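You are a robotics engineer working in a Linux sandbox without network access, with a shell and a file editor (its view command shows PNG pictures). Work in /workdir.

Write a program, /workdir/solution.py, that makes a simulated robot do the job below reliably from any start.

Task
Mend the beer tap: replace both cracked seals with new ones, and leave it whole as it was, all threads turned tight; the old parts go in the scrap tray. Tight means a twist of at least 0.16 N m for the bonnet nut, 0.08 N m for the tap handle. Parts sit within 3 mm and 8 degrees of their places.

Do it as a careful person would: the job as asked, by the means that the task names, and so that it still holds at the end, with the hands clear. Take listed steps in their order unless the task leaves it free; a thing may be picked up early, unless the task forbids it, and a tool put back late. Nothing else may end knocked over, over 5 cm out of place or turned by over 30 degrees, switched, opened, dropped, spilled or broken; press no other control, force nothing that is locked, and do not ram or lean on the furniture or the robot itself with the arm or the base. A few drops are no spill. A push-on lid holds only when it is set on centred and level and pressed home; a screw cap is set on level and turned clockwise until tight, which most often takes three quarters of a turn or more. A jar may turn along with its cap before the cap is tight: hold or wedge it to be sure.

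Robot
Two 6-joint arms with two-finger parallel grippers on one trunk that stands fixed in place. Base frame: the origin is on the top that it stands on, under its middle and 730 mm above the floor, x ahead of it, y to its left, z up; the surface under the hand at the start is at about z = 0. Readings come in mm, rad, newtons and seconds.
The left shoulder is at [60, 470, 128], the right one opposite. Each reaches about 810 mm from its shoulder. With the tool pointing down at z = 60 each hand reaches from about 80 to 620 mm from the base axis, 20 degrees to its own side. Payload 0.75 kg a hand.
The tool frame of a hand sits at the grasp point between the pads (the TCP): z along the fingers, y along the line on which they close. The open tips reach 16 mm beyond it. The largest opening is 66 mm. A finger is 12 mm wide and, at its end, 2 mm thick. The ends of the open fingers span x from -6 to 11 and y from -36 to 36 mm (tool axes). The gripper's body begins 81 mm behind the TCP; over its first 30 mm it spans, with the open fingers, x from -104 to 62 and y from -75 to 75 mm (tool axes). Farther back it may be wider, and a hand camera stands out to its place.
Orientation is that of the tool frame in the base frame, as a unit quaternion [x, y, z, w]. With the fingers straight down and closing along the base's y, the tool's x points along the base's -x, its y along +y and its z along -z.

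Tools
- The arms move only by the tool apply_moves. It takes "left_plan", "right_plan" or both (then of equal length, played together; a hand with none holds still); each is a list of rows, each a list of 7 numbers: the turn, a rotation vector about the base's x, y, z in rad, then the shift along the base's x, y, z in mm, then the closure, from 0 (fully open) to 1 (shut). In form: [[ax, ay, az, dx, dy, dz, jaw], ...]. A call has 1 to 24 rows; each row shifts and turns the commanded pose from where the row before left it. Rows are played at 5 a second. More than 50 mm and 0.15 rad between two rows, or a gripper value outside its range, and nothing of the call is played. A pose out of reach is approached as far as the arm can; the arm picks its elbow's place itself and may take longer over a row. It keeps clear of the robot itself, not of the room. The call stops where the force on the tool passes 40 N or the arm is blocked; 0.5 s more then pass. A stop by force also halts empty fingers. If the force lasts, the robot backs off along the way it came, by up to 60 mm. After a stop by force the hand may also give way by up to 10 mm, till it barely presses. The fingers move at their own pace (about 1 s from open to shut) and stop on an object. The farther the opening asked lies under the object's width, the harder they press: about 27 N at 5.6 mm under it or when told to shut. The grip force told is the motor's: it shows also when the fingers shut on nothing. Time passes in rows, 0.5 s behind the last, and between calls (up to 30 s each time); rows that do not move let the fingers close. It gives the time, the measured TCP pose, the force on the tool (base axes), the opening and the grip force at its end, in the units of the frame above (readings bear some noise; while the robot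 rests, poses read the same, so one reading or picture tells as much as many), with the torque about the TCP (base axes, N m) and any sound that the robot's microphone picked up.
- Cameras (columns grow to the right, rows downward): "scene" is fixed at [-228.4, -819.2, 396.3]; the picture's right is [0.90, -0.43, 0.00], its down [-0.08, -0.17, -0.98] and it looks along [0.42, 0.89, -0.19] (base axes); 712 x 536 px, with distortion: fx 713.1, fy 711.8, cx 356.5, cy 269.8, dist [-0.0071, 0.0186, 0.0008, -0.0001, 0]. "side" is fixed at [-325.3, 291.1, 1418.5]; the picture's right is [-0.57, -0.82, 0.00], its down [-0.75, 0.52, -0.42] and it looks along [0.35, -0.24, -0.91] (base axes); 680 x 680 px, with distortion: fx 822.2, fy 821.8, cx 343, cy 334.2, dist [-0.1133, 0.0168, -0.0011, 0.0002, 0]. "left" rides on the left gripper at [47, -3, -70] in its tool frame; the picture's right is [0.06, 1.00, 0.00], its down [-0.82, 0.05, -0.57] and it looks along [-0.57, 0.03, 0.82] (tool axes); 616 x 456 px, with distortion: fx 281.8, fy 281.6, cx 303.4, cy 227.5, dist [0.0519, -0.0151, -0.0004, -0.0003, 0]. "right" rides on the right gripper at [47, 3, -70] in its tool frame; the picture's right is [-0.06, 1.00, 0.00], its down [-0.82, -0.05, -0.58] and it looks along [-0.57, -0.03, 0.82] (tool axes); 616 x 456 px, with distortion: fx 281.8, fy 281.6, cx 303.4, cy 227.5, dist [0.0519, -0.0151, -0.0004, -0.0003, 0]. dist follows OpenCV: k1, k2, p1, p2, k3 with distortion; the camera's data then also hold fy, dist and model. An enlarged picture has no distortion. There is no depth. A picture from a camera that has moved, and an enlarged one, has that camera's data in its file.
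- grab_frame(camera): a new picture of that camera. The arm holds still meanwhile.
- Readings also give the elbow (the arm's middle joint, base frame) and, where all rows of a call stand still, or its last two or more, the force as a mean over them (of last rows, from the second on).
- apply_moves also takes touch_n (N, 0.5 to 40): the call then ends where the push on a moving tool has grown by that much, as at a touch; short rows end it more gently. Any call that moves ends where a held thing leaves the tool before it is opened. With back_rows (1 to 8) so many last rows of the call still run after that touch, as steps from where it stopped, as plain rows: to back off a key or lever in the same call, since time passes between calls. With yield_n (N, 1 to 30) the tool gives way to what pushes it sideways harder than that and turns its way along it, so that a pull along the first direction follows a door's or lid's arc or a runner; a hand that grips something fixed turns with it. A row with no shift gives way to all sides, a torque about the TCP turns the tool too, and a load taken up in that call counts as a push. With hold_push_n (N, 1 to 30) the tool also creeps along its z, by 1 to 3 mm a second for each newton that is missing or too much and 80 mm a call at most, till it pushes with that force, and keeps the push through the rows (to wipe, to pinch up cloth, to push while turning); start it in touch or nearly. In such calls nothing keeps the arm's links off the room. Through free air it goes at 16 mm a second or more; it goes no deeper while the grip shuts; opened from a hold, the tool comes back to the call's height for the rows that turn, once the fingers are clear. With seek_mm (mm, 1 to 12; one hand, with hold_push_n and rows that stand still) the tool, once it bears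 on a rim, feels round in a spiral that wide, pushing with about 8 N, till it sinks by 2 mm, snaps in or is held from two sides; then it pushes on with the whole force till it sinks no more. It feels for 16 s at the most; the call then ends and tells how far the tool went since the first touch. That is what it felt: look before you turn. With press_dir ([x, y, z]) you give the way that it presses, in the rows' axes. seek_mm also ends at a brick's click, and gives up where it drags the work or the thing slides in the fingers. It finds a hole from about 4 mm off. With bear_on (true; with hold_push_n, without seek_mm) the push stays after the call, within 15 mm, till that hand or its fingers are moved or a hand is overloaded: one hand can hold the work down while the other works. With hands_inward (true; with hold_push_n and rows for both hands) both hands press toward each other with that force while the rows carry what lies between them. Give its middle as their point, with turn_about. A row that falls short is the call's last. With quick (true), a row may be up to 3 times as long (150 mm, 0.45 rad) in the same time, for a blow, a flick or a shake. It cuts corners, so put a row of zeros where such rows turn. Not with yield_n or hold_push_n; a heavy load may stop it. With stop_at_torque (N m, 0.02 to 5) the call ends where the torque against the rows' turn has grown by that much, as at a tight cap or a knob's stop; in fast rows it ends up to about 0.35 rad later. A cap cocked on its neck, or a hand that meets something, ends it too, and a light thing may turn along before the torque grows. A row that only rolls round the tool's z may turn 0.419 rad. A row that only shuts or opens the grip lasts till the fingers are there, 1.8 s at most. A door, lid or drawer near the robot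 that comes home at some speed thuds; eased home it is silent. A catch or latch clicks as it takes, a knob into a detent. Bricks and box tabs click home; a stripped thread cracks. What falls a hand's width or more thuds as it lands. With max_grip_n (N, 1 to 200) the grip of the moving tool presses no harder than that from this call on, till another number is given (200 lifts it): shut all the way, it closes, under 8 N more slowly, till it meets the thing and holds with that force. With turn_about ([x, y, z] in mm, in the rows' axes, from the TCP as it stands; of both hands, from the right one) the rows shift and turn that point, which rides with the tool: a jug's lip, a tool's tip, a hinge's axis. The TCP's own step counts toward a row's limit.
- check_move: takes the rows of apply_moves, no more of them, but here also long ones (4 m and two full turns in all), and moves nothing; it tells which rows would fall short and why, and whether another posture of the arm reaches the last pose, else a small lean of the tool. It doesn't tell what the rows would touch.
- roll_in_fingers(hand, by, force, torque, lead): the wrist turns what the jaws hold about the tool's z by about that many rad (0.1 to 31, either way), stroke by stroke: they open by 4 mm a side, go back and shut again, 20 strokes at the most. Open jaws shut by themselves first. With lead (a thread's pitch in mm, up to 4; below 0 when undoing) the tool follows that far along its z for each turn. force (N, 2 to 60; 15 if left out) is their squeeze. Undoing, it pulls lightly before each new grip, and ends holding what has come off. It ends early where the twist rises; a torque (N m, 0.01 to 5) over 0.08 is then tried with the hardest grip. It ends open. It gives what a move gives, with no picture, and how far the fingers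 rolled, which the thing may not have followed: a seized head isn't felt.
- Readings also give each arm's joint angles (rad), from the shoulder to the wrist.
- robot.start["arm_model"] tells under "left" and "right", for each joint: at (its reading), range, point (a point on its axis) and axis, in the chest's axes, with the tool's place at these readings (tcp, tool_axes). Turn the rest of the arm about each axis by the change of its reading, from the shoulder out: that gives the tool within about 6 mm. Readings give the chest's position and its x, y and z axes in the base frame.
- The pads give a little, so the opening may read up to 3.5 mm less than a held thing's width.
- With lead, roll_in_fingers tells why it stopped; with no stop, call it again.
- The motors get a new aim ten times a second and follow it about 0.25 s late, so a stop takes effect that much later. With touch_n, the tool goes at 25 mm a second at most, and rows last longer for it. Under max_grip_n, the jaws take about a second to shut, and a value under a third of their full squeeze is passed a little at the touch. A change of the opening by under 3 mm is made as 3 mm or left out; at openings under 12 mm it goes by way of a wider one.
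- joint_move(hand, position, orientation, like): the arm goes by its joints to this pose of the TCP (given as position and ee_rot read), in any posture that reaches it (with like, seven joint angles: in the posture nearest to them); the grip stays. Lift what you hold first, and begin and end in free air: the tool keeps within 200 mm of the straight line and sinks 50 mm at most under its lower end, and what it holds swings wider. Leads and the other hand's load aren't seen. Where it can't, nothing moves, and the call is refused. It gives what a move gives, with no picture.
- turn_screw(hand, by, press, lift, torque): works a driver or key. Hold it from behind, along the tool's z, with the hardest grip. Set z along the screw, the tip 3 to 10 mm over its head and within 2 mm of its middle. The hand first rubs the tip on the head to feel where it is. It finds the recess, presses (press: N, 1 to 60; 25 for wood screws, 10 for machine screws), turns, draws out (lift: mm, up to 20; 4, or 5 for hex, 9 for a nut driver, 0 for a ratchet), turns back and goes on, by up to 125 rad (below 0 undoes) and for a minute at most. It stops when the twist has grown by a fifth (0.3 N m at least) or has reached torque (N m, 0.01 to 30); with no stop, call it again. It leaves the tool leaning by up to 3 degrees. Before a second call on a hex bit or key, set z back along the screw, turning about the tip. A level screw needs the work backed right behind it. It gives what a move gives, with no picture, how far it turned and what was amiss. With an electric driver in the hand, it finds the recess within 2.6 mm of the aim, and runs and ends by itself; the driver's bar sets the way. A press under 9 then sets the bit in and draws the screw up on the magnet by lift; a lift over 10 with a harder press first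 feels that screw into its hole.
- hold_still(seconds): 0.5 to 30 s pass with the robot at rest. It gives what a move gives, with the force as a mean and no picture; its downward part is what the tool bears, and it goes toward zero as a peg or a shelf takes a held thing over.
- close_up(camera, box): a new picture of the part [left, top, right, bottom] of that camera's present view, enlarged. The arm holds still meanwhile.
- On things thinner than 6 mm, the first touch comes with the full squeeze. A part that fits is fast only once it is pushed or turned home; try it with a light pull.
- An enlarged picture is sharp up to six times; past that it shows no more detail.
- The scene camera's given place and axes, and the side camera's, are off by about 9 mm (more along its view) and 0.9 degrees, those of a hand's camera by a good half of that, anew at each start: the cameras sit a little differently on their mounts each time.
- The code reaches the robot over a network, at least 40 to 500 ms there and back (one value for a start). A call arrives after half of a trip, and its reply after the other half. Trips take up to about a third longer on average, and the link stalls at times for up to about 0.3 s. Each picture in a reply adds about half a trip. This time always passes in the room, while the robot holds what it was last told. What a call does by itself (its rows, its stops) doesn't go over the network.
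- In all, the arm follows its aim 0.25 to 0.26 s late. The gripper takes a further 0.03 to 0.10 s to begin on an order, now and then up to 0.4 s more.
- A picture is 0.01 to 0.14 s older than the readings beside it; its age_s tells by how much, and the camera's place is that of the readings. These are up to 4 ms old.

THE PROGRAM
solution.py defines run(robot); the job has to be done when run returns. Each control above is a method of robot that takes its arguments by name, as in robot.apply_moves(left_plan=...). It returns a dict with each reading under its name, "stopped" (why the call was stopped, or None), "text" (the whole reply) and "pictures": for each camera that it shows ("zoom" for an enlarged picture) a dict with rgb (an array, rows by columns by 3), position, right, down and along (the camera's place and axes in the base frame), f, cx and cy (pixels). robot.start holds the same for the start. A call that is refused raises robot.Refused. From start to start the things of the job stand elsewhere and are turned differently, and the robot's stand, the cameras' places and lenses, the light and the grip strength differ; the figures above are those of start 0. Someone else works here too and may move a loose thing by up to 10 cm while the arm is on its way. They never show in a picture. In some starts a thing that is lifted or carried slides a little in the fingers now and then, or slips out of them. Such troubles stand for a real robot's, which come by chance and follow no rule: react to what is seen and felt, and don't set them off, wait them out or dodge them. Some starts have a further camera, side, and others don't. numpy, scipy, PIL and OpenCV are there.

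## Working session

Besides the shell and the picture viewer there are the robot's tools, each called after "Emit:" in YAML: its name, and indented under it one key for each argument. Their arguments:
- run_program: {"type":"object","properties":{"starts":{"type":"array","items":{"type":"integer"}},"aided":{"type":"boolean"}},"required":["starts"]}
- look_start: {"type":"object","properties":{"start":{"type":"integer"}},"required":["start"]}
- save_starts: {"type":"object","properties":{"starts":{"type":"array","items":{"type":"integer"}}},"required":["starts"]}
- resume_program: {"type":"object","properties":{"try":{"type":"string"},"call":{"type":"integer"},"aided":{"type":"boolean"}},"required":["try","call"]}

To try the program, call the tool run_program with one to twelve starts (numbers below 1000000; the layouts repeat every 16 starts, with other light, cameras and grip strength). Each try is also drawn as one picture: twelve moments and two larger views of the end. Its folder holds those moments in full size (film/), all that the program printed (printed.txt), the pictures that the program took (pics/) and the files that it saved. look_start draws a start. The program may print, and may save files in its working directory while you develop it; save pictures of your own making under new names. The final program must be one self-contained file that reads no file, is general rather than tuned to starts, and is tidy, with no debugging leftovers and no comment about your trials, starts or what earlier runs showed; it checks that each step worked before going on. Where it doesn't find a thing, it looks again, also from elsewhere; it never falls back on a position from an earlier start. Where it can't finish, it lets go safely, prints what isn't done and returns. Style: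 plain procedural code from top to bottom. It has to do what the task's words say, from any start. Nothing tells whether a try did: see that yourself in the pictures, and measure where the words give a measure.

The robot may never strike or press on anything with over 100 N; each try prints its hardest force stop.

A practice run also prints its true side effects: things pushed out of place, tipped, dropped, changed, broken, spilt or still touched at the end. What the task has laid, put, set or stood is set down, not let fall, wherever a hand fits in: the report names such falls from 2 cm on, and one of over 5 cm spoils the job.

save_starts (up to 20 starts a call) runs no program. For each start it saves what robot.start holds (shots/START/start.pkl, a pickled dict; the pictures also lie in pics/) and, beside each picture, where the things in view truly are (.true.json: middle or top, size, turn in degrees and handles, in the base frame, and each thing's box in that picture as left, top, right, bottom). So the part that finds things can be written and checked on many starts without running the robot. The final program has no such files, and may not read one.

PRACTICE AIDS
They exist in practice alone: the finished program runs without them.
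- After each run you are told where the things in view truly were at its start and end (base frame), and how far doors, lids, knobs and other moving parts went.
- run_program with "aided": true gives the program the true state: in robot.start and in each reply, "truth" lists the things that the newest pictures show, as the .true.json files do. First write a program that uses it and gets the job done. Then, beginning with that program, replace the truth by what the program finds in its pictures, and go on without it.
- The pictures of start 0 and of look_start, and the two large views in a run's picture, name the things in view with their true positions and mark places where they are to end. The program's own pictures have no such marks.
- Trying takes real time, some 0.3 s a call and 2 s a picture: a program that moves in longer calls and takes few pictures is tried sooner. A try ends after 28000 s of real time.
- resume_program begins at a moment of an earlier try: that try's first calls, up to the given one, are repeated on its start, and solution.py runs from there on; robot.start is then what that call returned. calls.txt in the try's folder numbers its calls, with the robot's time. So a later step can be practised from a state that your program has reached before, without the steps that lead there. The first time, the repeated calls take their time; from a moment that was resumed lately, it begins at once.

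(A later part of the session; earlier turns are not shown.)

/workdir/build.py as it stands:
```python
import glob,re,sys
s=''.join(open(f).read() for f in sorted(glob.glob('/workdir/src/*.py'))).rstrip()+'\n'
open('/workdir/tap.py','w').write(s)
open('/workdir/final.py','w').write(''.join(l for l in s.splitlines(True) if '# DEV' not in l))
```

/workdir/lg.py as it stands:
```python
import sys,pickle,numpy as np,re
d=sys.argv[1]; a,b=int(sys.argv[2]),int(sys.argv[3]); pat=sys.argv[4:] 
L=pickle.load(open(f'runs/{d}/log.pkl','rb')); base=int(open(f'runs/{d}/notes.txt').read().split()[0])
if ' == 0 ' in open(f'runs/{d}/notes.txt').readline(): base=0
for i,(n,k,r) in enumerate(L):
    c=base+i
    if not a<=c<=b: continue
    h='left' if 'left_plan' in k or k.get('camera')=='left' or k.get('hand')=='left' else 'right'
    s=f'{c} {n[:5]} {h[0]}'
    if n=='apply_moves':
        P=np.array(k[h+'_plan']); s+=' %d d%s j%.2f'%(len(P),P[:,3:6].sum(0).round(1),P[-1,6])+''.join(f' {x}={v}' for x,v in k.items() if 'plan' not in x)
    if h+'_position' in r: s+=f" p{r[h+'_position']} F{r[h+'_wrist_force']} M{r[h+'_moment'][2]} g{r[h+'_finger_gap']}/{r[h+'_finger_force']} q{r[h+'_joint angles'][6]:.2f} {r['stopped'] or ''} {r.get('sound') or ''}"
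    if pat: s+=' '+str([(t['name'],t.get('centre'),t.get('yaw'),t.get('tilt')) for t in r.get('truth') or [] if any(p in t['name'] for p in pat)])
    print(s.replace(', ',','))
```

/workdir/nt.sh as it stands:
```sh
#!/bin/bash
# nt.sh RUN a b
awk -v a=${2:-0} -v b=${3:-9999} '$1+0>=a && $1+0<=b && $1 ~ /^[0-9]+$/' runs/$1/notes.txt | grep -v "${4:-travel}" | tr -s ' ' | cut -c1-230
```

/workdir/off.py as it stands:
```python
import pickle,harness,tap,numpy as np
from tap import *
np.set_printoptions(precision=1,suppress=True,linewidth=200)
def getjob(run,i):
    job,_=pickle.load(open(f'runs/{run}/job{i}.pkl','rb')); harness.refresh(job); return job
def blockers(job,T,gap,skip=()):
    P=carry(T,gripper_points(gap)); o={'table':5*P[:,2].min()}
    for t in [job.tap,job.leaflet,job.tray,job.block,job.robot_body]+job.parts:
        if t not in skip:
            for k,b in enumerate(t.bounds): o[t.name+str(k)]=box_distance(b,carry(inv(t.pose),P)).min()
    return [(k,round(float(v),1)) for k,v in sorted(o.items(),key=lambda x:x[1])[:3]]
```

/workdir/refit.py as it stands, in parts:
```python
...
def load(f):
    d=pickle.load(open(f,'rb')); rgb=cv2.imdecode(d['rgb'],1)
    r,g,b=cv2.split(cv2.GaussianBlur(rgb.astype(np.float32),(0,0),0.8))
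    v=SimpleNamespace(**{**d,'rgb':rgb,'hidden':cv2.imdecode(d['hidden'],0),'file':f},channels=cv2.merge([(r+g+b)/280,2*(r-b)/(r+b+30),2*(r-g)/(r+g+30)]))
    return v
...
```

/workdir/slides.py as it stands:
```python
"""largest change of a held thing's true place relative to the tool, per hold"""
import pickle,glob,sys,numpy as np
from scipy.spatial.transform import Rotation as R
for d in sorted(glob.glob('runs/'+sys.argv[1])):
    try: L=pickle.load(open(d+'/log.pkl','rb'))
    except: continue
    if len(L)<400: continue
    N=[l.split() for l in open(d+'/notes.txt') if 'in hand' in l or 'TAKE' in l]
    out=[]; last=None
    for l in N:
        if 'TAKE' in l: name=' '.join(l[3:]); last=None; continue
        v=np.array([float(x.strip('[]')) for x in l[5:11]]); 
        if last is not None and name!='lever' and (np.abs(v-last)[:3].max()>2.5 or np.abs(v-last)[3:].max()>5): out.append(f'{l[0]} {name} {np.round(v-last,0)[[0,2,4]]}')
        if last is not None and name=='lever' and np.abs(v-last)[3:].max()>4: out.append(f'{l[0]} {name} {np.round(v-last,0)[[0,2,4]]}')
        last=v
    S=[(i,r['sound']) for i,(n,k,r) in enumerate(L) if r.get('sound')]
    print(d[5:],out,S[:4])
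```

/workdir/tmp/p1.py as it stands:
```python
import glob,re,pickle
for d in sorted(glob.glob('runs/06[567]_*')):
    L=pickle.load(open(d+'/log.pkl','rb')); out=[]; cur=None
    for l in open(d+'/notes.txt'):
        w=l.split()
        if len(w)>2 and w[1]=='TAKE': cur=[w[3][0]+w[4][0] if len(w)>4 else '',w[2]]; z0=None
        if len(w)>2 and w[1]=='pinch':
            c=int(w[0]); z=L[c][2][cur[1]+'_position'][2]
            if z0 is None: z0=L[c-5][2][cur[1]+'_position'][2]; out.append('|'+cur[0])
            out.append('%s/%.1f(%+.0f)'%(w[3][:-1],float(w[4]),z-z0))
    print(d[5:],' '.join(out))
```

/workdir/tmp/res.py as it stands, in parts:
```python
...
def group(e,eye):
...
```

```bash
cd /workdir; cat > tmp/s2.py <<'E'
import glob,pickle,numpy as np,re
for d in sorted(glob.glob('runs/0[4-9]*_*')):
    try: L=pickle.load(open(d+'/log.pkl','rb')); N=open(d+'/notes.txt').read().split('\n')
    except Exception: continue
    base=0 if ' == 0 ' in N[0] else int(N[0].split()[0])
    for i,(n,k,r) in enumerate(L):
        if isinstance(r,dict) and 'left the tool' in r.get('text',''):
            c=base+i; prev=[l for l in N if l[:1].isdigit() and int(l.split()[0])<c]
            take=[l for l in prev if 'TAKE' in l or 'HOOK' in l][-1:]; print(d[5:],c,take,prev[-1][:70],re.search(r'stopped in row \d+',r['text']).group(), 'of',len(k.get('left_plan') or k.get('right_plan')))
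E
./py tmp/s2.py; python slides.py '06[567]*'
```

```text
044_start0 207 ['192 TAKE right cracked seal'] 206    gap 24.90 stopped in row 4 of 5
047_start6 219 ['206 TAKE right lower cracked seal'] 218    gap 19.90 stopped in row 5 of 5
051_start3 247 ['234 TAKE right lower cracked seal'] 246    gap 20.30 stopped in row 5 of 6
051_start3 610 ['583 TAKE right upper new seal'] 608    pinch 21.90 22.60 6.83 stopped in row 2 of 2
051_start3 686 ['655 TAKE right upper new seal'] 684    pinch 22.40 23.00 3.80 stopped in row 2 of 2
051_start3 700 ['655 TAKE right upper new seal'] 699    gap 23.40 stopped in row 6 of 8
053_start3 420 ['393 TAKE right lower new seal'] 418    pinch 21.40 23.00 5.87 stopped in row 2 of 2
054_start1 217 ['203 TAKE right lower cracked seal'] 216    gap 19.80 stopped in row 5 of 6
054_start4 220 ['206 TAKE right lower cracked seal'] 219    gap 22.40 stopped in row 3 of 6
057_start13 266 ['247 TAKE right lower cracked seal'] 265    gap 20.10 stopped in row 4 of 6
057_start2 257 ['240 TAKE right lower cracked seal'] 256    gap 20.20 stopped in row 5 of 6
057_start3 295 ['278 TAKE right lower cracked seal'] 294    gap 19.90 stopped in row 5 of 6
057_start3 324 ['306 TAKE right lower cracked seal'] 323    gap 19.90 stopped in row 4 of 6
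057_start3 353 ['335 TAKE right lower cracked seal'] 352    gap 19.50 stopped in row 5 of 6
057_start7 297 ['280 TAKE right lower cracked seal'] 296    gap 19.80 stopped in row 4 of 6
057_start7 329 ['308 TAKE right lower cracked seal'] 328    gap 19.90 stopped in row 5 of 6
058_start3 449 [] 448 GRIP -1.50 5 [-0.3 0.5 -1.3] gap 13.70 6.13 -> 2.80 0.00 [] stopped in row 2 of 2
058_start3 492 [] 491 GRIP -1.50 7 [-0.3 0.4 -1.0] gap 13.70 6.70 -> 5.60 0.00 [] stopped in row 2 of 2
058_start3 504 [] 503 STOP right stopped in row 2 (right hand): the held thing left the  stopped in row 2 of 2
065_start19 74 ['42 TAKE right tap handle'] 73 TROUBLE the right arm was stopped on its way: stopped in row 3 (rig stopped in row 5 of 8
065_start12 ['376 lower new seal [ -2.  20. -18.]'] []
065_start14 ['356 lower new seal [-7. 23. -1.]'] []
065_start15 ['381 lower new seal [-1. 20.  6.]', '477 bonnet nut [1. 3. 2.]'] []
065_start19 [] []
065_start23 ['363 lower new seal [-2. 23.  0.]'] []
065_start4 ['352 lower new seal [-12.  25.   9.]'] []
066_start16 ['354 lower new seal [ 2. 22. 14.]'] []
066_start17 ['388 lower new seal [-3. 23.  7.]'] []
066_start19 ['414 lower new seal [-1. 24. -9.]'] []
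066_start21 ['361 lower new seal [-0. 16. 14.]'] []
066_start24 ['298 lower cracked seal [0. 4. 1.]', '391 lower new seal [-1. 21.  5.]'] []
066_start25 ['409 lower new seal [-6. 19. -7.]'] []
066_start26 ['473 lower new seal [-1. 22.  4.]'] []
066_start27 ['401 lower new seal [-0. 22.  5.]'] []
067_start19 ['393 lower new seal [-1. 16. -8.]'] []
067_start34 ['359 lower new seal [-7. 18. -8.]'] []
067_start35 ['410 lower new seal [-2. 23.  6.]', '551 bonnet nut [1. 4. 3.]'] []
067_start38 ['418 lower new seal [-12.  18. -17.]'] []
067_start40 ['356 lower new seal [-3. 28.  3.]'] []
067_start42 ['314 lower cracked seal [ 3. -1. 23.]', '409 lower new seal [-3. 21.  5.]'] []
067_start43 ['462 lower new seal [-1. 21.  6.]'] []
067_start45 ['433 lower new seal [-1. 21. 16.]'] []
```

```bash
cd /workdir; export OMP_NUM_THREADS=1; time (for a in "9 1.5708" "10 1.5708" "11 1.5"; do ./py mc.py $a 5; done)
```

```text
9 1.5708 n 80 direct 1 bad 51
   066_start16 0 [ 146. -160.] [(22, 'bonnet nut'), (22, 'tap handle')]
   066_start16 1 [207. -95.] [(15, 'tap'), (61, 'leaflet')]
   066_start16 2 [146. -64.] [(14, 'tap'), (51, 'lever')]
   066_start16 3 [197. -87.] [(13, 'tap'), (71, 'leaflet')]
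   066_start16 4 [221. -92.] [(13, 'tap'), (46, 'leaflet')]
   066_start17 1000 [138. -51.] [(15, 'tap'), (57, 'tap handle')]
   066_start17 1001 [188. -44.] [(15, 'tap'), (58, 'bonnet nut')]
   066_start17 1002 [152.  10.] [(14, 'tap'), (52, 'lever')]
   066_start17 1003 [194. -98.] [(29, 'bonnet nut'), (40, 'tap')]
   067_start35 3001 [176.  30.] [(14, 'tap'), (50, 'lever')]
   067_start35 3002 [123.  76.] [(23, 'tap'), (84, 'robot')]
   067_start35 3003 [173.  57.] [(15, 'tap'), (60, 'lever')]
   067_start35 3004 [183. -14.] [(14, 'tap'), (51, 'lever')]
   065_start4 4000 [186. 215.] [(12, 'spares block'), (153, 'robot')]
10 1.5708 n 80 direct 0 bad 58
   066_start16 0 [  87. -207.] [(44, 'scrap tray'), (55, 'tap handle')]
   066_start16 2 [  86. -111.] [(15, 'tap'), (78, 'lever')]
   066_start16 3 [ 138. -134.] [(30, 'tap'), (50, 'tap handle')]
   066_start16 4 [ 162. -140.] [(35, 'tap'), (44, 'tap handle')]
   066_start17 1004 [ 279. -109.] [(48, 'leaflet'), (89, 'scrap tray')]
   067_start34 2000 [72.  1.] [(27, 'robot'), (53, 'tap')]
   067_start34 2001 [76. 68.] [(39, 'robot'), (80, 'spares block')]
   067_start34 2003 [ 77. 141.] [(53, 'spares block'), (101, 'robot')]
   067_start34 2004 [108.  11.] [(33, 'tap'), (63, 'robot')]
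   067_start35 3000 [ 227. -107.] [(21, 'tap handle'), (59, 'tap')]
   067_start35 3002 [314. -54.] [(54, 'tap'), (60, 'leaflet')]
   065_start4 4000 [  18. -153.] [(88, 'scrap tray'), (108, 'robot')]
   065_start4 4001 [ 139. -137.] [(30, 'tap'), (65, 'scrap tray')]
   065_start4 4002 [  65. -220.] [(25, 'scrap tray'), (59, 'upper cracked seal')]
Still running in the background as job /tmp/bash_jobs.1000/f606c20e70a0 (pid 12312).
```

```bash
sleep 120; cat /tmp/bash_jobs.1000/f606c20e70a0/stdout | tail -16 | head -3; kill -- -$(cat /tmp/bash_jobs.1000/f606c20e70a0/pid) 2>/dev/null; cd /workdir; cat solution.py
```

```text
   065_start4 4002 [  65. -220.] [(25, 'scrap tray'), (59, 'upper cracked seal')]
11 1.5 n 80 direct 0 bad 55
   066_start16 0 [ 124. -272.] [(3, 'scrap tray'), (39, 'upper cracked seal')]
import sys; sys.path.insert(0,'/workdir')
import harness
def run(robot): harness.run(robot,0,99,)
```

Emit:
run_program:
  starts: [19,51,36,37,41,49,58,59]
  aided: true

```text
start 19: the program ran to its end; ended at 1748 s after 940 calls; force stops 0; side effects: none; picture: runs/068_start19/film.png
truly, at the start (base frame, mm): new seal middle [317.0, 185.0, 5.0], turned 43.0 degrees; tap lever middle [175.0, 0.0, 109.0], turned -90.0 degrees; new seal middle [81.0, 6.0, 5.0], turned -64.0 degrees; bonnet nut middle [175.0, 0.0, 103.0], turned -90.0 degrees; tap handle middle [175.0, 0.0, 175.0], turned -90.0 degrees; tap scrap top [175.0, -274.0, 4.0], turned -107.0 degrees; leaflet middle [469.0, 99.0, 133.0], turned -90.0 degrees; spares block middle [215.0, 199.0, 8.0], turned -106.0 degrees; scrap tray middle [175.0, -274.0, 13.0], turned -107.0 degrees
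truly, at the end (base frame, mm): new seal middle [175.0, 0.0, 93.0], turned 63.0 degrees; tap lever middle [175.0, 0.0, 109.0], turned -91.0 degrees; new seal middle [176.0, 0.0, 113.0], turned -35.0 degrees; bonnet nut middle [175.0, 0.0, 103.0], turned 68.0 degrees; tap handle middle [175.0, 0.0, 175.0], turned 61.0 degrees; cracked seal middle [170.0, -302.0, 9.0], turned -162.0 degrees; cracked seal middle [185.0, -257.0, 9.0], turned -58.0 degrees; tap scrap top [175.0, -274.0, 4.0], turned -107.0 degrees; scrap tray middle [175.0, -274.0, 13.0], turned -107.0 degrees; spares block middle [215.0, 199.0, 8.0], turned -106.0 degrees; leaflet middle [469.0, 99.0, 133.0], turned -90.0 degrees
done 940
334  lower cracked seal isn't in the fingers | 747  right hand doesn't get where it is sent

start 51: the program ran to its end; ended at 1778 s after 1028 calls; force stops 0; side effects: tap washer on the floor; picture: runs/068_start51/film.png
truly, at the start (base frame, mm): new seal middle [317.0, 185.0, 5.0], turned 43.0 degrees; tap lever middle [175.0, 0.0, 109.0], turned -90.0 degrees; new seal middle [81.0, 6.0, 5.0], turned -64.0 degrees; bonnet nut middle [175.0, 0.0, 103.0], turned -90.0 degrees; tap handle middle [175.0, 0.0, 175.0], turned -90.0 degrees; tap scrap top [175.0, -274.0, 4.0], turned -107.0 degrees; leaflet middle [469.0, 99.0, 133.0], turned -90.0 degrees; spares block middle [215.0, 199.0, 8.0], turned -106.0 degrees; scrap tray middle [175.0, -274.0, 13.0], turned -107.0 degrees
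truly, at the end (base frame, mm): new seal middle [176.0, 0.0, 93.0], turned 128.0 degrees; tap lever middle [175.0, 0.0, 110.0], turned -88.0 degrees; new seal middle [131.0, -521.0, -725.0], turned 86.0 degrees; bonnet nut middle [185.0, -122.0, 20.0], turned -140.0 degrees; tap handle middle [117.0, 181.0, 35.0], turned -24.0 degrees; cracked seal middle [173.0, -302.0, 9.0], turned -83.0 degrees; cracked seal middle [183.0, -257.0, 9.0], turned -73.0 degrees; tap scrap top [175.0, -274.0, 4.0], turned -107.0 degrees; scrap tray middle [175.0, -274.0, 13.0], turned -107.0 degrees; spares block middle [215.0, 199.0, 8.0], turned -106.0 degrees; leaflet middle [469.0, 99.0, 133.0], turned -90.0 degrees
1028 ['431 == 9 fit the upper new seal'] Trouble("the upper new seal can't be found") 
373  lower new seal has slipped out of the fingers | 459  left hand can't get at the upper new seal | 576  upper new seal can't be found | 692  upper new seal can't be found | 804  upper new seal can't be found | 916  upper new seal can't be found | 1028  upper new seal can't be found

start 36: the program ran to its end; ended at 1187 s after 689 calls; force stops 0; side effects: none; picture: runs/068_start36/film.png
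truly, at the start (base frame, mm): new seal middle [279.0, 222.0, 5.0], turned -170.0 degrees; tap lever middle [175.0, -50.0, 109.0], turned -90.0 degrees; new seal middle [255.0, 141.0, 5.0], turned -134.0 degrees; bonnet nut middle [175.0, -50.0, 103.0], turned -90.0 degrees; tap handle middle [175.0, -50.0, 175.0], turned -90.0 degrees; tap scrap top [128.0, -266.0, 4.0], turned -89.0 degrees; leaflet middle [409.0, -106.0, 133.0], turned -88.0 degrees; scrap tray middle [128.0, -266.0, 13.0], turned -89.0 degrees
truly, at the end (base frame, mm): new seal middle [176.0, -50.0, 113.0], turned -65.0 degrees; tap lever middle [176.0, -51.0, 109.0], turned -90.0 degrees; new seal middle [175.0, -51.0, 93.0], turned -24.0 degrees; bonnet nut middle [175.0, -50.0, 103.0], turned 100.0 degrees; tap handle middle [176.0, -51.0, 175.0], turned 73.0 degrees; cracked seal middle [129.0, -289.0, 9.0], turned -78.0 degrees; cracked seal middle [132.0, -241.0, 9.0], turned -108.0 degrees; tap scrap top [129.0, -266.0, 4.0], turned -89.0 degrees; scrap tray middle [129.0, -266.0, 13.0], turned -89.0 degrees; spares block middle [174.0, 163.0, 8.0], turned -92.0 degrees; leaflet middle [409.0, -106.0, 133.0], turned -88.0 degrees
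done 689
298  lower cracked seal isn't in the fingers

start 37: the program ran to its end; ended at 1268 s after 674 calls; force stops 0; side effects: none; picture: runs/068_start37/film.png
truly, at the start (base frame, mm): new seal middle [271.0, 112.0, 5.0], turned -19.0 degrees; tap lever middle [225.0, 0.0, 109.0], turned -90.0 degrees; new seal middle [298.0, 213.0, 5.0], turned 154.0 degrees; bonnet nut middle [225.0, 0.0, 103.0], turned -90.0 degrees; tap handle middle [225.0, 0.0, 175.0], turned -90.0 degrees; tap scrap top [134.0, -193.0, 4.0], turned -110.0 degrees; leaflet middle [479.0, 95.0, 133.0], turned -97.0 degrees; scrap tray middle [134.0, -193.0, 13.0], turned -110.0 degrees; spares block middle [157.0, 235.0, 8.0], turned -96.0 degrees
truly, at the end (base frame, mm): new seal middle [224.0, 0.0, 93.0], turned 66.0 degrees; tap lever middle [225.0, 0.0, 109.0], turned -89.0 degrees; new seal middle [225.0, 0.0, 113.0], turned 142.0 degrees; bonnet nut middle [225.0, 0.0, 103.0], turned 96.0 degrees; tap handle middle [225.0, 0.0, 175.0], turned 69.0 degrees; cracked seal middle [127.0, -215.0, 9.0], turned -79.0 degrees; cracked seal middle [141.0, -173.0, 9.0], turned -61.0 degrees; tap scrap top [134.0, -193.0, 4.0], turned -110.0 degrees; spares block middle [157.0, 235.0, 8.0], turned -96.0 degrees; scrap tray middle [134.0, -193.0, 13.0], turned -110.0 degrees; leaflet middle [479.0, 95.0, 133.0], turned -97.0 degrees
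done 674

start 41: the program ran to its end; ended at 1335 s after 733 calls; force stops 0; side effects: none; picture: runs/068_start41/film.png
truly, at the start (base frame, mm): new seal middle [261.0, 200.0, 5.0], turned -57.0 degrees; tap lever middle [175.0, -50.0, 109.0], turned -90.0 degrees; new seal middle [258.0, -23.0, 13.0], turned 24.0 degrees; bonnet nut middle [175.0, -50.0, 103.0], turned -90.0 degrees; tap handle middle [175.0, -50.0, 175.0], turned -90.0 degrees; tap scrap top [217.0, -260.0, 4.0], turned -80.0 degrees; leaflet middle [426.0, -15.0, 133.0], turned -84.0 degrees; scrap tray middle [217.0, -260.0, 13.0], turned -80.0 degrees; spares block middle [120.0, 61.0, 8.0], turned -115.0 degrees
truly, at the end (base frame, mm): new seal middle [174.0, -49.0, 93.0], turned 5.0 degrees; tap lever middle [175.0, -50.0, 109.0], turned -91.0 degrees; new seal middle [174.0, -50.0, 113.0], turned -29.0 degrees; bonnet nut middle [175.0, -50.0, 103.0], turned 177.0 degrees; tap handle middle [175.0, -50.0, 175.0], turned 78.0 degrees; cracked seal middle [224.0, -282.0, 9.0], turned -154.0 degrees; cracked seal middle [216.0, -237.0, 9.0], turned -133.0 degrees; tap scrap top [217.0, -259.0, 4.0], turned -81.0 degrees; scrap tray middle [217.0, -259.0, 13.0], turned -81.0 degrees; spares block middle [120.0, 61.0, 8.0], turned -115.0 degrees; leaflet middle [426.0, -15.0, 133.0], turned -84.0 degrees
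done 733
427  left hand can't get at the upper new seal | 538  bonnet nut doesn't catch its thread

start 49: the program ran to its end; ended at 1190 s after 656 calls; force stops 0; side effects: none; picture: runs/068_start49/film.png
truly, at the start (base frame, mm): new seal middle [215.0, 105.0, 5.0], turned 67.0 degrees; tap lever middle [125.0, 0.0, 109.0], turned -90.0 degrees; new seal middle [203.0, -21.0, 13.0], turned -179.0 degrees; bonnet nut middle [125.0, 0.0, 103.0], turned -90.0 degrees; tap handle middle [125.0, 0.0, 175.0], turned -90.0 degrees; tap scrap top [190.0, -241.0, 4.0], turned -59.0 degrees; leaflet middle [411.0, 43.0, 133.0], turned -89.0 degrees; scrap tray middle [190.0, -241.0, 13.0], turned -59.0 degrees; spares block middle [201.0, 243.0, 8.0], turned -68.0 degrees
truly, at the end (base frame, mm): new seal middle [124.0, -1.0, 93.0], turned -170.0 degrees; tap lever middle [125.0, -1.0, 109.0], turned -91.0 degrees; new seal middle [125.0, -1.0, 113.0], turned -164.0 degrees; bonnet nut middle [125.0, 0.0, 103.0], turned 91.0 degrees; tap handle middle [125.0, -2.0, 175.0], turned 67.0 degrees; cracked seal middle [189.0, -257.0, 9.0], turned -114.0 degrees; cracked seal middle [176.0, -221.0, 9.0], turned -94.0 degrees; tap scrap top [190.0, -241.0, 4.0], turned -59.0 degrees; spares block middle [201.0, 243.0, 8.0], turned -68.0 degrees; scrap tray middle [190.0, -241.0, 13.0], turned -59.0 degrees; leaflet middle [411.0, 43.0, 133.0], turned -89.0 degrees
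done 656
325  lower new seal has slipped out of the fingers

start 58: the program ran to its end; ended at 1336 s after 781 calls; force stops 0; side effects: none; picture: runs/068_start58/film.png
truly, at the start (base frame, mm): new seal middle [354.0, 111.0, 11.0], turned 109.0 degrees; tap lever middle [275.0, 50.0, 109.0], turned -90.0 degrees; new seal middle [145.0, 49.0, 5.0], turned -161.0 degrees; bonnet nut middle [275.0, 50.0, 103.0], turned -90.0 degrees; tap handle middle [275.0, 50.0, 175.0], turned -90.0 degrees; tap scrap top [275.0, -164.0, 4.0], turned -58.0 degrees; spares block middle [238.0, 242.0, 8.0], turned -58.0 degrees; leaflet middle [542.0, 112.0, 133.0], turned -93.0 degrees; narrow segment middle [313.0, -743.0, 13.0], turned -98.0 degrees; narrow segment middle [208.0, -747.0, 13.0], turned -79.0 degrees; scrap tray middle [275.0, -164.0, 13.0], turned -58.0 degrees
truly, at the end (base frame, mm): new seal middle [275.0, 50.0, 113.0], turned 48.0 degrees; tap lever middle [275.0, 51.0, 109.0], turned -90.0 degrees; new seal middle [275.0, 51.0, 93.0], turned -68.0 degrees; bonnet nut middle [275.0, 50.0, 103.0], turned 109.0 degrees; tap handle middle [275.0, 51.0, 175.0], turned 70.0 degrees; cracked seal middle [291.0, -197.0, 9.0], turned 96.0 degrees; cracked seal middle [265.0, -135.0, 9.0], turned -4.0 degrees; tap scrap top [275.0, -164.0, 4.0], turned -58.0 degrees; spares block middle [238.0, 242.0, 8.0], turned -58.0 degrees; scrap tray middle [275.0, -164.0, 13.0], turned -58.0 degrees; leaflet middle [542.0, 112.0, 133.0], turned -93.0 degrees; narrow segment middle [208.0, -747.0, 13.0], turned -79.0 degrees; narrow segment middle [313.0, -743.0, 13.0], turned -98.0 degrees
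done 781
303  lower cracked seal isn't where it was put | 379  lower new seal isn't in the fingers | 467  upper new seal isn't in the fingers | 534  upper new seal can't be lined up with the tap

start 59: the program ran to its end; ended at 1248 s after 683 calls; force stops 0; side effects: none; picture: runs/068_start59/film.png
truly, at the start (base frame, mm): new seal middle [213.0, 148.0, 5.0], turned 74.0 degrees; tap lever middle [175.0, 50.0, 109.0], turned -90.0 degrees; new seal middle [285.0, 82.0, 5.0], turned -149.0 degrees; bonnet nut middle [175.0, 50.0, 103.0], turned -90.0 degrees; tap handle middle [175.0, 50.0, 175.0], turned -90.0 degrees; tap scrap top [136.0, -222.0, 4.0], turned -96.0 degrees; leaflet middle [418.0, 44.0, 133.0], turned -90.0 degrees; spares block middle [108.0, 143.0, 8.0], turned -126.0 degrees; scrap tray middle [136.0, -222.0, 13.0], turned -96.0 degrees
truly, at the end (base frame, mm): new seal middle [175.0, 50.0, 113.0], turned 48.0 degrees; tap lever middle [174.0, 50.0, 109.0], turned -92.0 degrees; new seal middle [175.0, 50.0, 93.0], turned -68.0 degrees; bonnet nut middle [175.0, 50.0, 103.0], turned 105.0 degrees; tap handle middle [174.0, 50.0, 175.0], turned 64.0 degrees; cracked seal middle [134.0, -246.0, 9.0], turned -46.0 degrees; cracked seal middle [138.0, -196.0, 9.0], turned -135.0 degrees; tap scrap top [136.0, -222.0, 4.0], turned -96.0 degrees; scrap tray middle [136.0, -222.0, 13.0], turned -96.0 degrees; spares block middle [108.0, 143.0, 8.0], turned -126.0 degrees; leaflet middle [418.0, 44.0, 133.0], turned -90.0 degrees
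done 683
457  bonnet nut isn't where it was
```

```bash
cd /workdir; ./nt.sh 068_start51 345 392 xx | cut -c1-170 | grep -v down; python lg.py 068_start51 368 374 "new seal" | cut -c1-330; echo; ./nt.sh 068_start49 300 330 xx | cut -c1-170; python lg.py 068_start49 320 326 "new seal" | cut -c1-330
```

```text
347 settled 2 [0.1 0.0 -0.8] lag [-0.1 0.3 -3.3] [0.5 -0.5 -0.3] elbow 0.75 [0.1 -0.1 -0.2]
352 pinch 21.40 21.70 2.70
352 gap 21.70
355 in hand 0.84 5 [3.5 0.1 18.0] [0.2 -6.6 0.0]
355 travel right [184.2 10.4 141.0] via [124.8 141.0] merit 0.00
358 ERR lower new seal [1.0 -0.7 -2.4] tool [-1.3 -0.7 2.3]
358 settled 1 [-1.0 -1.4 -0.8] lag [-0.8 -0.7 9.6] [1.6 -0.5 0.1] elbow 0.94 [0.7 0.0 0.3]
360 in hand 0.86 5 [3.0 0.0 18.8] [0.0 -6.2 0.0]
362 tap right 0.93 241 [-0.4 0.8 2.9] [0.3 0.3 0.5]
369 ERR lower new seal [0.3 0.5 0.6] tool [-0.3 0.5 -0.6]
369 settled 6 [-0.4 0.5 -0.8] lag [-0.3 0.1 0.3] [0.9 -0.2 0.0] elbow 1.04 [-0.2 0.1 0.0]
373 STOP right stopped in row 1 (right hand): the held thing left the tool; the commanded pose is now the measured one
373 TROUBLE the lower new seal has slipped out of the fingers
375 FIND lower new seal
376 travel right [178.7 10.7 153.0] via [156.7 153.0] merit 0.00
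379 tap right 0.90 336 [1.1 -0.8 -1.8] [-0.4 -0.1 -0.2]
381 askew lower new seal [64.3 28.4 36.5 26.4 46.0 37.6 29.5 26.1 24.1] [-0.2 0.1 -0.1] 0.08
381 CENTRE 88.43
382 travel right [178.8 13.6 128.0] via [152.0 128.0] merit 0.00
385 settled 1 [-0.3 -0.8 -0.4] lag [-0.6 -0.2 -12.4] [0.4 -1.2 -0.2] elbow 1.05 [-0.5 -0.8 -0.2]
387 tap right 0.80 223 [-0.5 0.2 -0.1] [-0.3 -0.2 -0.3]
388 settled 0 [-0.6 -0.5 0.3] lag [-0.9 -0.4 -12.2] [0.3 -1.3 -0.1] elbow 1.07 [-0.2 -0.3 0.1]
368 apply r 9 d[ 0.1  0.1 -0.9] j0.68 p[175.3,12.3,116.0] F[2.0,5.0,4.4] M0.03 g21.3/2.6 q1.33   [('new seal',[174.0,1.0,105.0],129.0,2),('new seal',[81.0,6.0,5.0],-64.0,0)]
369 apply r 9 d[ 0.2 -0.3 -1.9] j0.68 p[176.1,11.2,113.9] F[2.2,5.6,6.3] M0.02 g21.7/2.8 q1.33   [('new seal',[175.0,-1.0,103.0],129.0,2),('new seal',[81.0,6.0,5.0],-64.0,0)]
370 apply r 2 d[-0.2  0.3 -3.5] j0.68 p[175.6,11.3,111.6] F[0.8,5.1,5.0] M0.05 g21.3/2.4 q1.33   [('new seal',[174.0,0.0,101.0],129.0,2),('new seal',[81.0,6.0,5.0],-64.0,0)]
371 apply r 2 d[ 0.   0.  -3.1] j0.68 p[175.4,11.9,109.7] F[1.2,3.1,6.4] M0.0 g21.7/1.8 q1.33   [('new seal',[174.0,0.0,99.0],129.0,2),('new seal',[81.0,6.0,5.0],-64.0,0)]
372 apply r 2 d[ 0.   0.  -3.1] j0.68 p[175.3,12.1,107.7] F[1.3,2.9,7.5] M0.02 g21.7/2.8 q1.33   [('new seal',[174.0,0.0,97.0],129.0,2),('new seal',[81.0,6.0,5.0],-64.0,0)]
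373 apply r 2 d[ 0.   0.  -1.5] j0.68 p[175.3,12.1,107.6] F[-1.2,-5.0,-2.1] M0.01 g21.7/2.4 q1.33 stopped in row 1 (right hand): the held thing left the tool; the commanded pose is now the measured one  [('new seal',[174.0,1.0,97.0],129.0,2),('new seal',[81.0,6.0,5.0],-64.0,0)]
374 apply r 2 d[0. 0. 0.] j0.49 max_grip_n=200 p[175.3,12.0,107.6] F[-1.0,-5.0,-1.7] M-0.02 g33.4/0.2 q1.33   [('new seal',[174.0,0.0,93.0],128.0,0),('new seal',[81.0,6.0,5.0],-64.0,0)]

300 grip 10.53 [8.0 -0.0 0.0 -90.0]
300 travel right [218.4 100.0 53.4] via [128.4 128.4] merit -0.14
303 loose lower new seal 0.81 [216.0 107.9 2.0] 3 8
307 settled 1 [0.0 -0.2 -0.3] lag [-0.7 2.5 -0.1] [0.7 -0.4 0.1] elbow 0.66 [0.3 0.2 -0.2]
309 part lower new seal 0.66 [0.0 -0.2 0.8] [-0.1 -0.1 -0.0]
314 settled 4 [-0.0 0.8 1.3] lag [-1.0 3.5 1.0] [1.0 -0.4 0.0] elbow 0.69 [0.1 -0.2 -0.2]
319 pinch 21.40 21.40 0.70
324 pinch 20.90 21.40 2.80
324 gap 21.40
325 STOP right stopped in row 4 (right hand): the held thing left the tool; the commanded pose is now the measured one
325 TROUBLE the lower new seal has slipped out of the fingers
327 FIND lower new seal
328 travel right [192.8 65.3 64.5] via [109.5 109.5] merit 0.00
320 apply r 2 d[0. 0. 0.] j0.50 max_grip_n=200 p[211.3,103.8,19.2] F[0.7,4.0,0.2] M-0.03 g33.3/0.0 q2.80   [('new seal',[216.0,105.0,5.0],69.0,0),('new seal',[203.0,-21.0,13.0],-179.0,0)]
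321 apply r 2 d[0. 0. 0.] j0.68 max_grip_n=200 p[211.3,103.7,18.9] F[4.7,17.1,4.9] M0.02 g21.8/3.5 q2.80   [('new seal',[215.0,105.0,5.0],69.0,0),('new seal',[203.0,-21.0,13.0],-179.0,0)]
322 apply r 1 d[0. 0. 0.] j0.68 p[211.3,103.7,18.9] F[5.0,15.6,4.6] M0.05 g21.8/3.4 q2.80   [('new seal',[215.0,105.0,5.0],69.0,0),('new seal',[203.0,-21.0,13.0],-179.0,0)]
323 apply r 1 d[0. 0. 0.] j0.68 p[211.3,103.7,18.9] F[4.3,13.8,3.7] M0.05 g21.4/3.0 q2.80   [('new seal',[215.0,105.0,5.0],69.0,0),('new seal',[203.0,-21.0,13.0],-179.0,0)]
324 apply r 1 d[0. 0. 0.] j0.68 p[211.3,103.6,18.9] F[3.5,12.8,3.7] M-0.01 g21.4/2.8 q2.80   [('new seal',[215.0,105.0,5.0],69.0,0),('new seal',[203.0,-21.0,13.0],-179.0,0)]
325 apply r 7 d[-0.1 -0.5 54.3] j0.68 p[210.7,100.4,33.6] F[-3.3,-12.6,-3.0] M0.0 g21.1/1.8 q2.82 stopped in row 4 (right hand): the held thing left the tool; the commanded pose is now the measured one  [('new seal',[214.0,101.0,20.0],69.0,2),('new seal',[203.0,-21.0,13.0],-179.0,0)]
326 apply r 2 d[0. 0. 0.] j0.50 max_grip_n=200 p[210.7,100.4,33.6] F[-0.6,0.9,0.3] M0.02 g33.0/0.0 q2.82   [('new seal',[215.0,101.0,5.0],70.0,0),('new seal',[203.0,-21.0,13.0],-179.0,0)]
```

```bash
cd /workdir; sed -i "s/runs\/06\[567\]_\*/runs\/068_*/" tmp/p1.py; ./py tmp/p1.py; for r in 19:310:336 36:275:300 58:355:381 58:440:468; do IFS=: read s a b <<<$r; echo "-- $s"; ./nt.sh 068_start$s $a $b | cut -c1-150 | grep -v "tap "; done
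```

```text
068_start19 |uc 23.9/17.7(-0) |ln 19.7/4.1(-2) 22.3/1.5(-2) |lc 21.6/2.7(-1) |lc 23.9/13.4(-1) |ln 20.8/1.7(-2) |un 21.0/2.4(-1)
068_start36 |uc 23.4/17.4(-1) |lc 20.2/7.2(-2) 22.4/1.4(-3) 22.1/1.6(-3) |lc 19.8/3.8(-0) 21.4/2.1(-2) |ln 19.8/3.2(-3) 21.8/0.3(-3) 20.2/2.6(-2) 22.4/0.7(-3) 21.4/1.2(-3) 21.1/1.7(-3) |un 21.8/2.0(-1)
068_start37 |uc 23.9/21.1(-1) |lc 23.9/21.4(-1) |ln 21.7/1.1(+0) 20.9/1.5(+0) |un 20.9/1.5(-2)
068_start41 |uc 24.0/17.6(-0) |ln 21.7/1.9(-1) |lc 20.6/4.7(-2) |ln 20.4/2.5(-3) |un 21.5/1.5(-1)
068_start49 |uc 24.0/14.0(-1) |lc 21.9/2.4(-2) |ln 21.4/0.7(-2) 21.4/2.8(-2) |ln 21.8/1.5(-1) |un 20.4/2.1(-2)
068_start51 |uc 23.9/12.3(-2) |ln 21.7/2.7(-0) |lc 21.3/0.5(-2) 22.8/10.8(-2) |ln 21.7/2.7(-2)
068_start58 |uc 24.1/12.9(-1) |lc 21.6/1.8(+2) |ln 21.4/1.9(-4) 19.8/2.9(-4) 20.0/2.6(-4) 22.0/1.3(-4) |un 21.7/1.4(-1) |un 21.5/1.1(-1) |un 20.8/2.9(-1)
068_start59 |uc 24.1/18.5(+1) |lc 21.8/1.9(+1) |ln 20.5/2.6(+1) |un 20.8/2.1(-1)
-- 19
310 askew lower cracked seal [69.8 0.0 32.8 35.9 0.0 53.4 31.2 47.7 31.7] [-0.2 -0.8 -0.0] 0.09
313 settled 0 [-1.2 -0.3 -1.0] lag [-2.1 0.2 -0.5] [0.4 -0.1 -0.1] elbow 1.04 [0.3 -0.0 0.0]
317 part lower cracked seal 0.65 [0.2 -0.1 -0.1] [-0.1 -0.0 0.0]
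321 settled 3 [0.2 -0.3 1.2] lag [-2.6 0.7 1.7] [1.0 0.0 -0.1] elbow 1.07 [0.1 0.1 -0.1]
326 pinch 21.40 21.60 2.70
326 gap 21.60
329 in hand 0.00 7 [2.5 -0.0 18.6] [0.0 0.1 -0.0]
331 in hand 0.39 7 [2.5 -0.0 18.6] [0.0 0.1 -0.0]
334 TROUBLE the lower cracked seal isn't in the fingers
336 FIND lower cracked seal
-- 36
275 settled 0 [0.3 0.3 -0.3] lag [0.0 0.1 -1.4] [0.2 -0.3 0.1] elbow 1.33 [0.1 -0.1 -0.1]
280 pinch 21.40 20.20 7.20
285 pinch 21.90 22.40 1.40
290 pinch 21.40 22.10 1.60
290 gap 22.10
293 in hand 0.00 7 [2.0 0.0 17.5] [-0.0 0.1 0.0]
295 in hand 0.42 7 [2.0 0.0 17.5] [-0.0 0.1 0.0]
298 TROUBLE the lower cracked seal isn't in the fingers
300 FIND lower cracked seal
-- 58
364 ERR lower new seal [-0.2 -0.6 8.9] tool [-0.8 0.1 -8.9]
364 settled 9 [0.2 0.6 0.9] lag [-1.4 2.9 0.9] [1.4 -0.8 0.0] elbow 0.74 [0.1 -0.0 -0.0]
364 down 9 [-0.2 -0.6 8.1] 0.00
365 down 6 [-0.2 -0.6 8.5] 2.90
366 down 3 [-0.2 -0.4 8.6] 4.90
367 down 3 [-0.3 0.4 8.6] -5.10
368 down 0 [-0.3 0.4 8.5] 2.80
369 down -3 [-0.3 0.5 8.4] 4.50
370 down -3 [-0.3 0.6 8.5] 1.50
371 down -6 [-0.3 0.6 8.4] 7.80
374 in hand 0.00 35 [2.9 0.0 16.9] [-0.4 9.0 0.0]
376 in hand 0.00 35 [2.9 0.0 16.9] [-0.4 9.0 0.0]
379 TROUBLE the lower new seal isn't in the fingers
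381 FIND lower new seal
-- 58
440 grip 11.27 [-34.0 14.2 0.0 46.3]
446 loose upper new seal 0.93 [353.5 109.2 7.0] 37 9
450 settled 1 [-0.3 0.8 -1.8] lag [0.8 0.5 0.7] [-0.7 -0.4 -0.0] elbow 1.60 [0.6 -0.0 0.0]
452 part upper new seal 0.89 [0.1 0.0 -0.2] [0.1 -0.0 0.0]
454 settled 1 [-0.0 0.3 -1.4] lag [1.1 0.5 0.6] [-0.6 -0.4 0.1] elbow 1.60 [0.0 0.0 0.1]
459 pinch 21.40 21.70 1.40
459 gap 21.70
462 in hand 0.00 35 [3.2 0.0 20.4] [-0.0 -0.3 0.0]
464 in hand 0.00 35 [3.2 0.0 20.4] [-0.0 -0.3 0.0]
467 TROUBLE the upper new seal isn't in the fingers
```

```bash
cd /workdir && ls && wc -l src/*.py final.py && ls runs | tail -12 && cat go.sh nt.sh
```

```text
__pycache__
ba0.py
build.py
cal_data.py
cal_fing.py
cal_he.py
cal_tap.py
cal_tap2.py
cal_tap3.py
cal_tap4.py
dev.py
devlog.py
dq.py
ed.py
final.py
fits.py
fs.py
go.sh
harness.py
he0.py
lay.py
lg.py
mc.py
models0.py
models1.py
mont.py
nt.sh
off.py
pics
py
raw.py
refit.py
runs
shots
slides.py
solution.py
src
src_ctx4
src_ctx5
src_ctx6
src_ctx8
start0
t_E.py
t_E2.py
t_fing.py
t_he.py
t_map.py
t_map2.py
t_map3.py
t_scale.py
t_tap.py
tap.py
tmp
undef.py
vis.py
    85 src/a_geom.py
   183 src/b_things.py
   111 src/c_edges.py
   175 src/d_arm.py
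   396 src/e_see.py
   176 src/f_plan.py
   633 src/g_job.py
  1714 final.py
  3473 total
067_start40
067_start42
067_start43
067_start45
068_start19
068_start36
068_start37
068_start41
068_start49
068_start51
068_start58
068_start59
#!/bin/bash
# go.sh [first last resume]
python build.py
cat > solution.py <<EOT
import sys; sys.path.insert(0,'/workdir')
import harness
def run(robot): harness.run(robot,${1:-0},${2:-99},${3:+'$3'})
EOT
if [ -n "$3" ]; then python -c "
import pickle,tap,glob
for f in sorted(glob.glob('runs/$3/job$1.pkl')): print(f,'call',pickle.load(open(f,'rb'))[1])"; fi
#!/bin/bash
# nt.sh RUN a b
awk -v a=${2:-0} -v b=${3:-9999} '$1+0>=a && $1+0<=b && $1 ~ /^[0-9]+$/' runs/$1/notes.txt | grep -v "${4:-travel}" | tr -s ' ' | cut -c1-230
```

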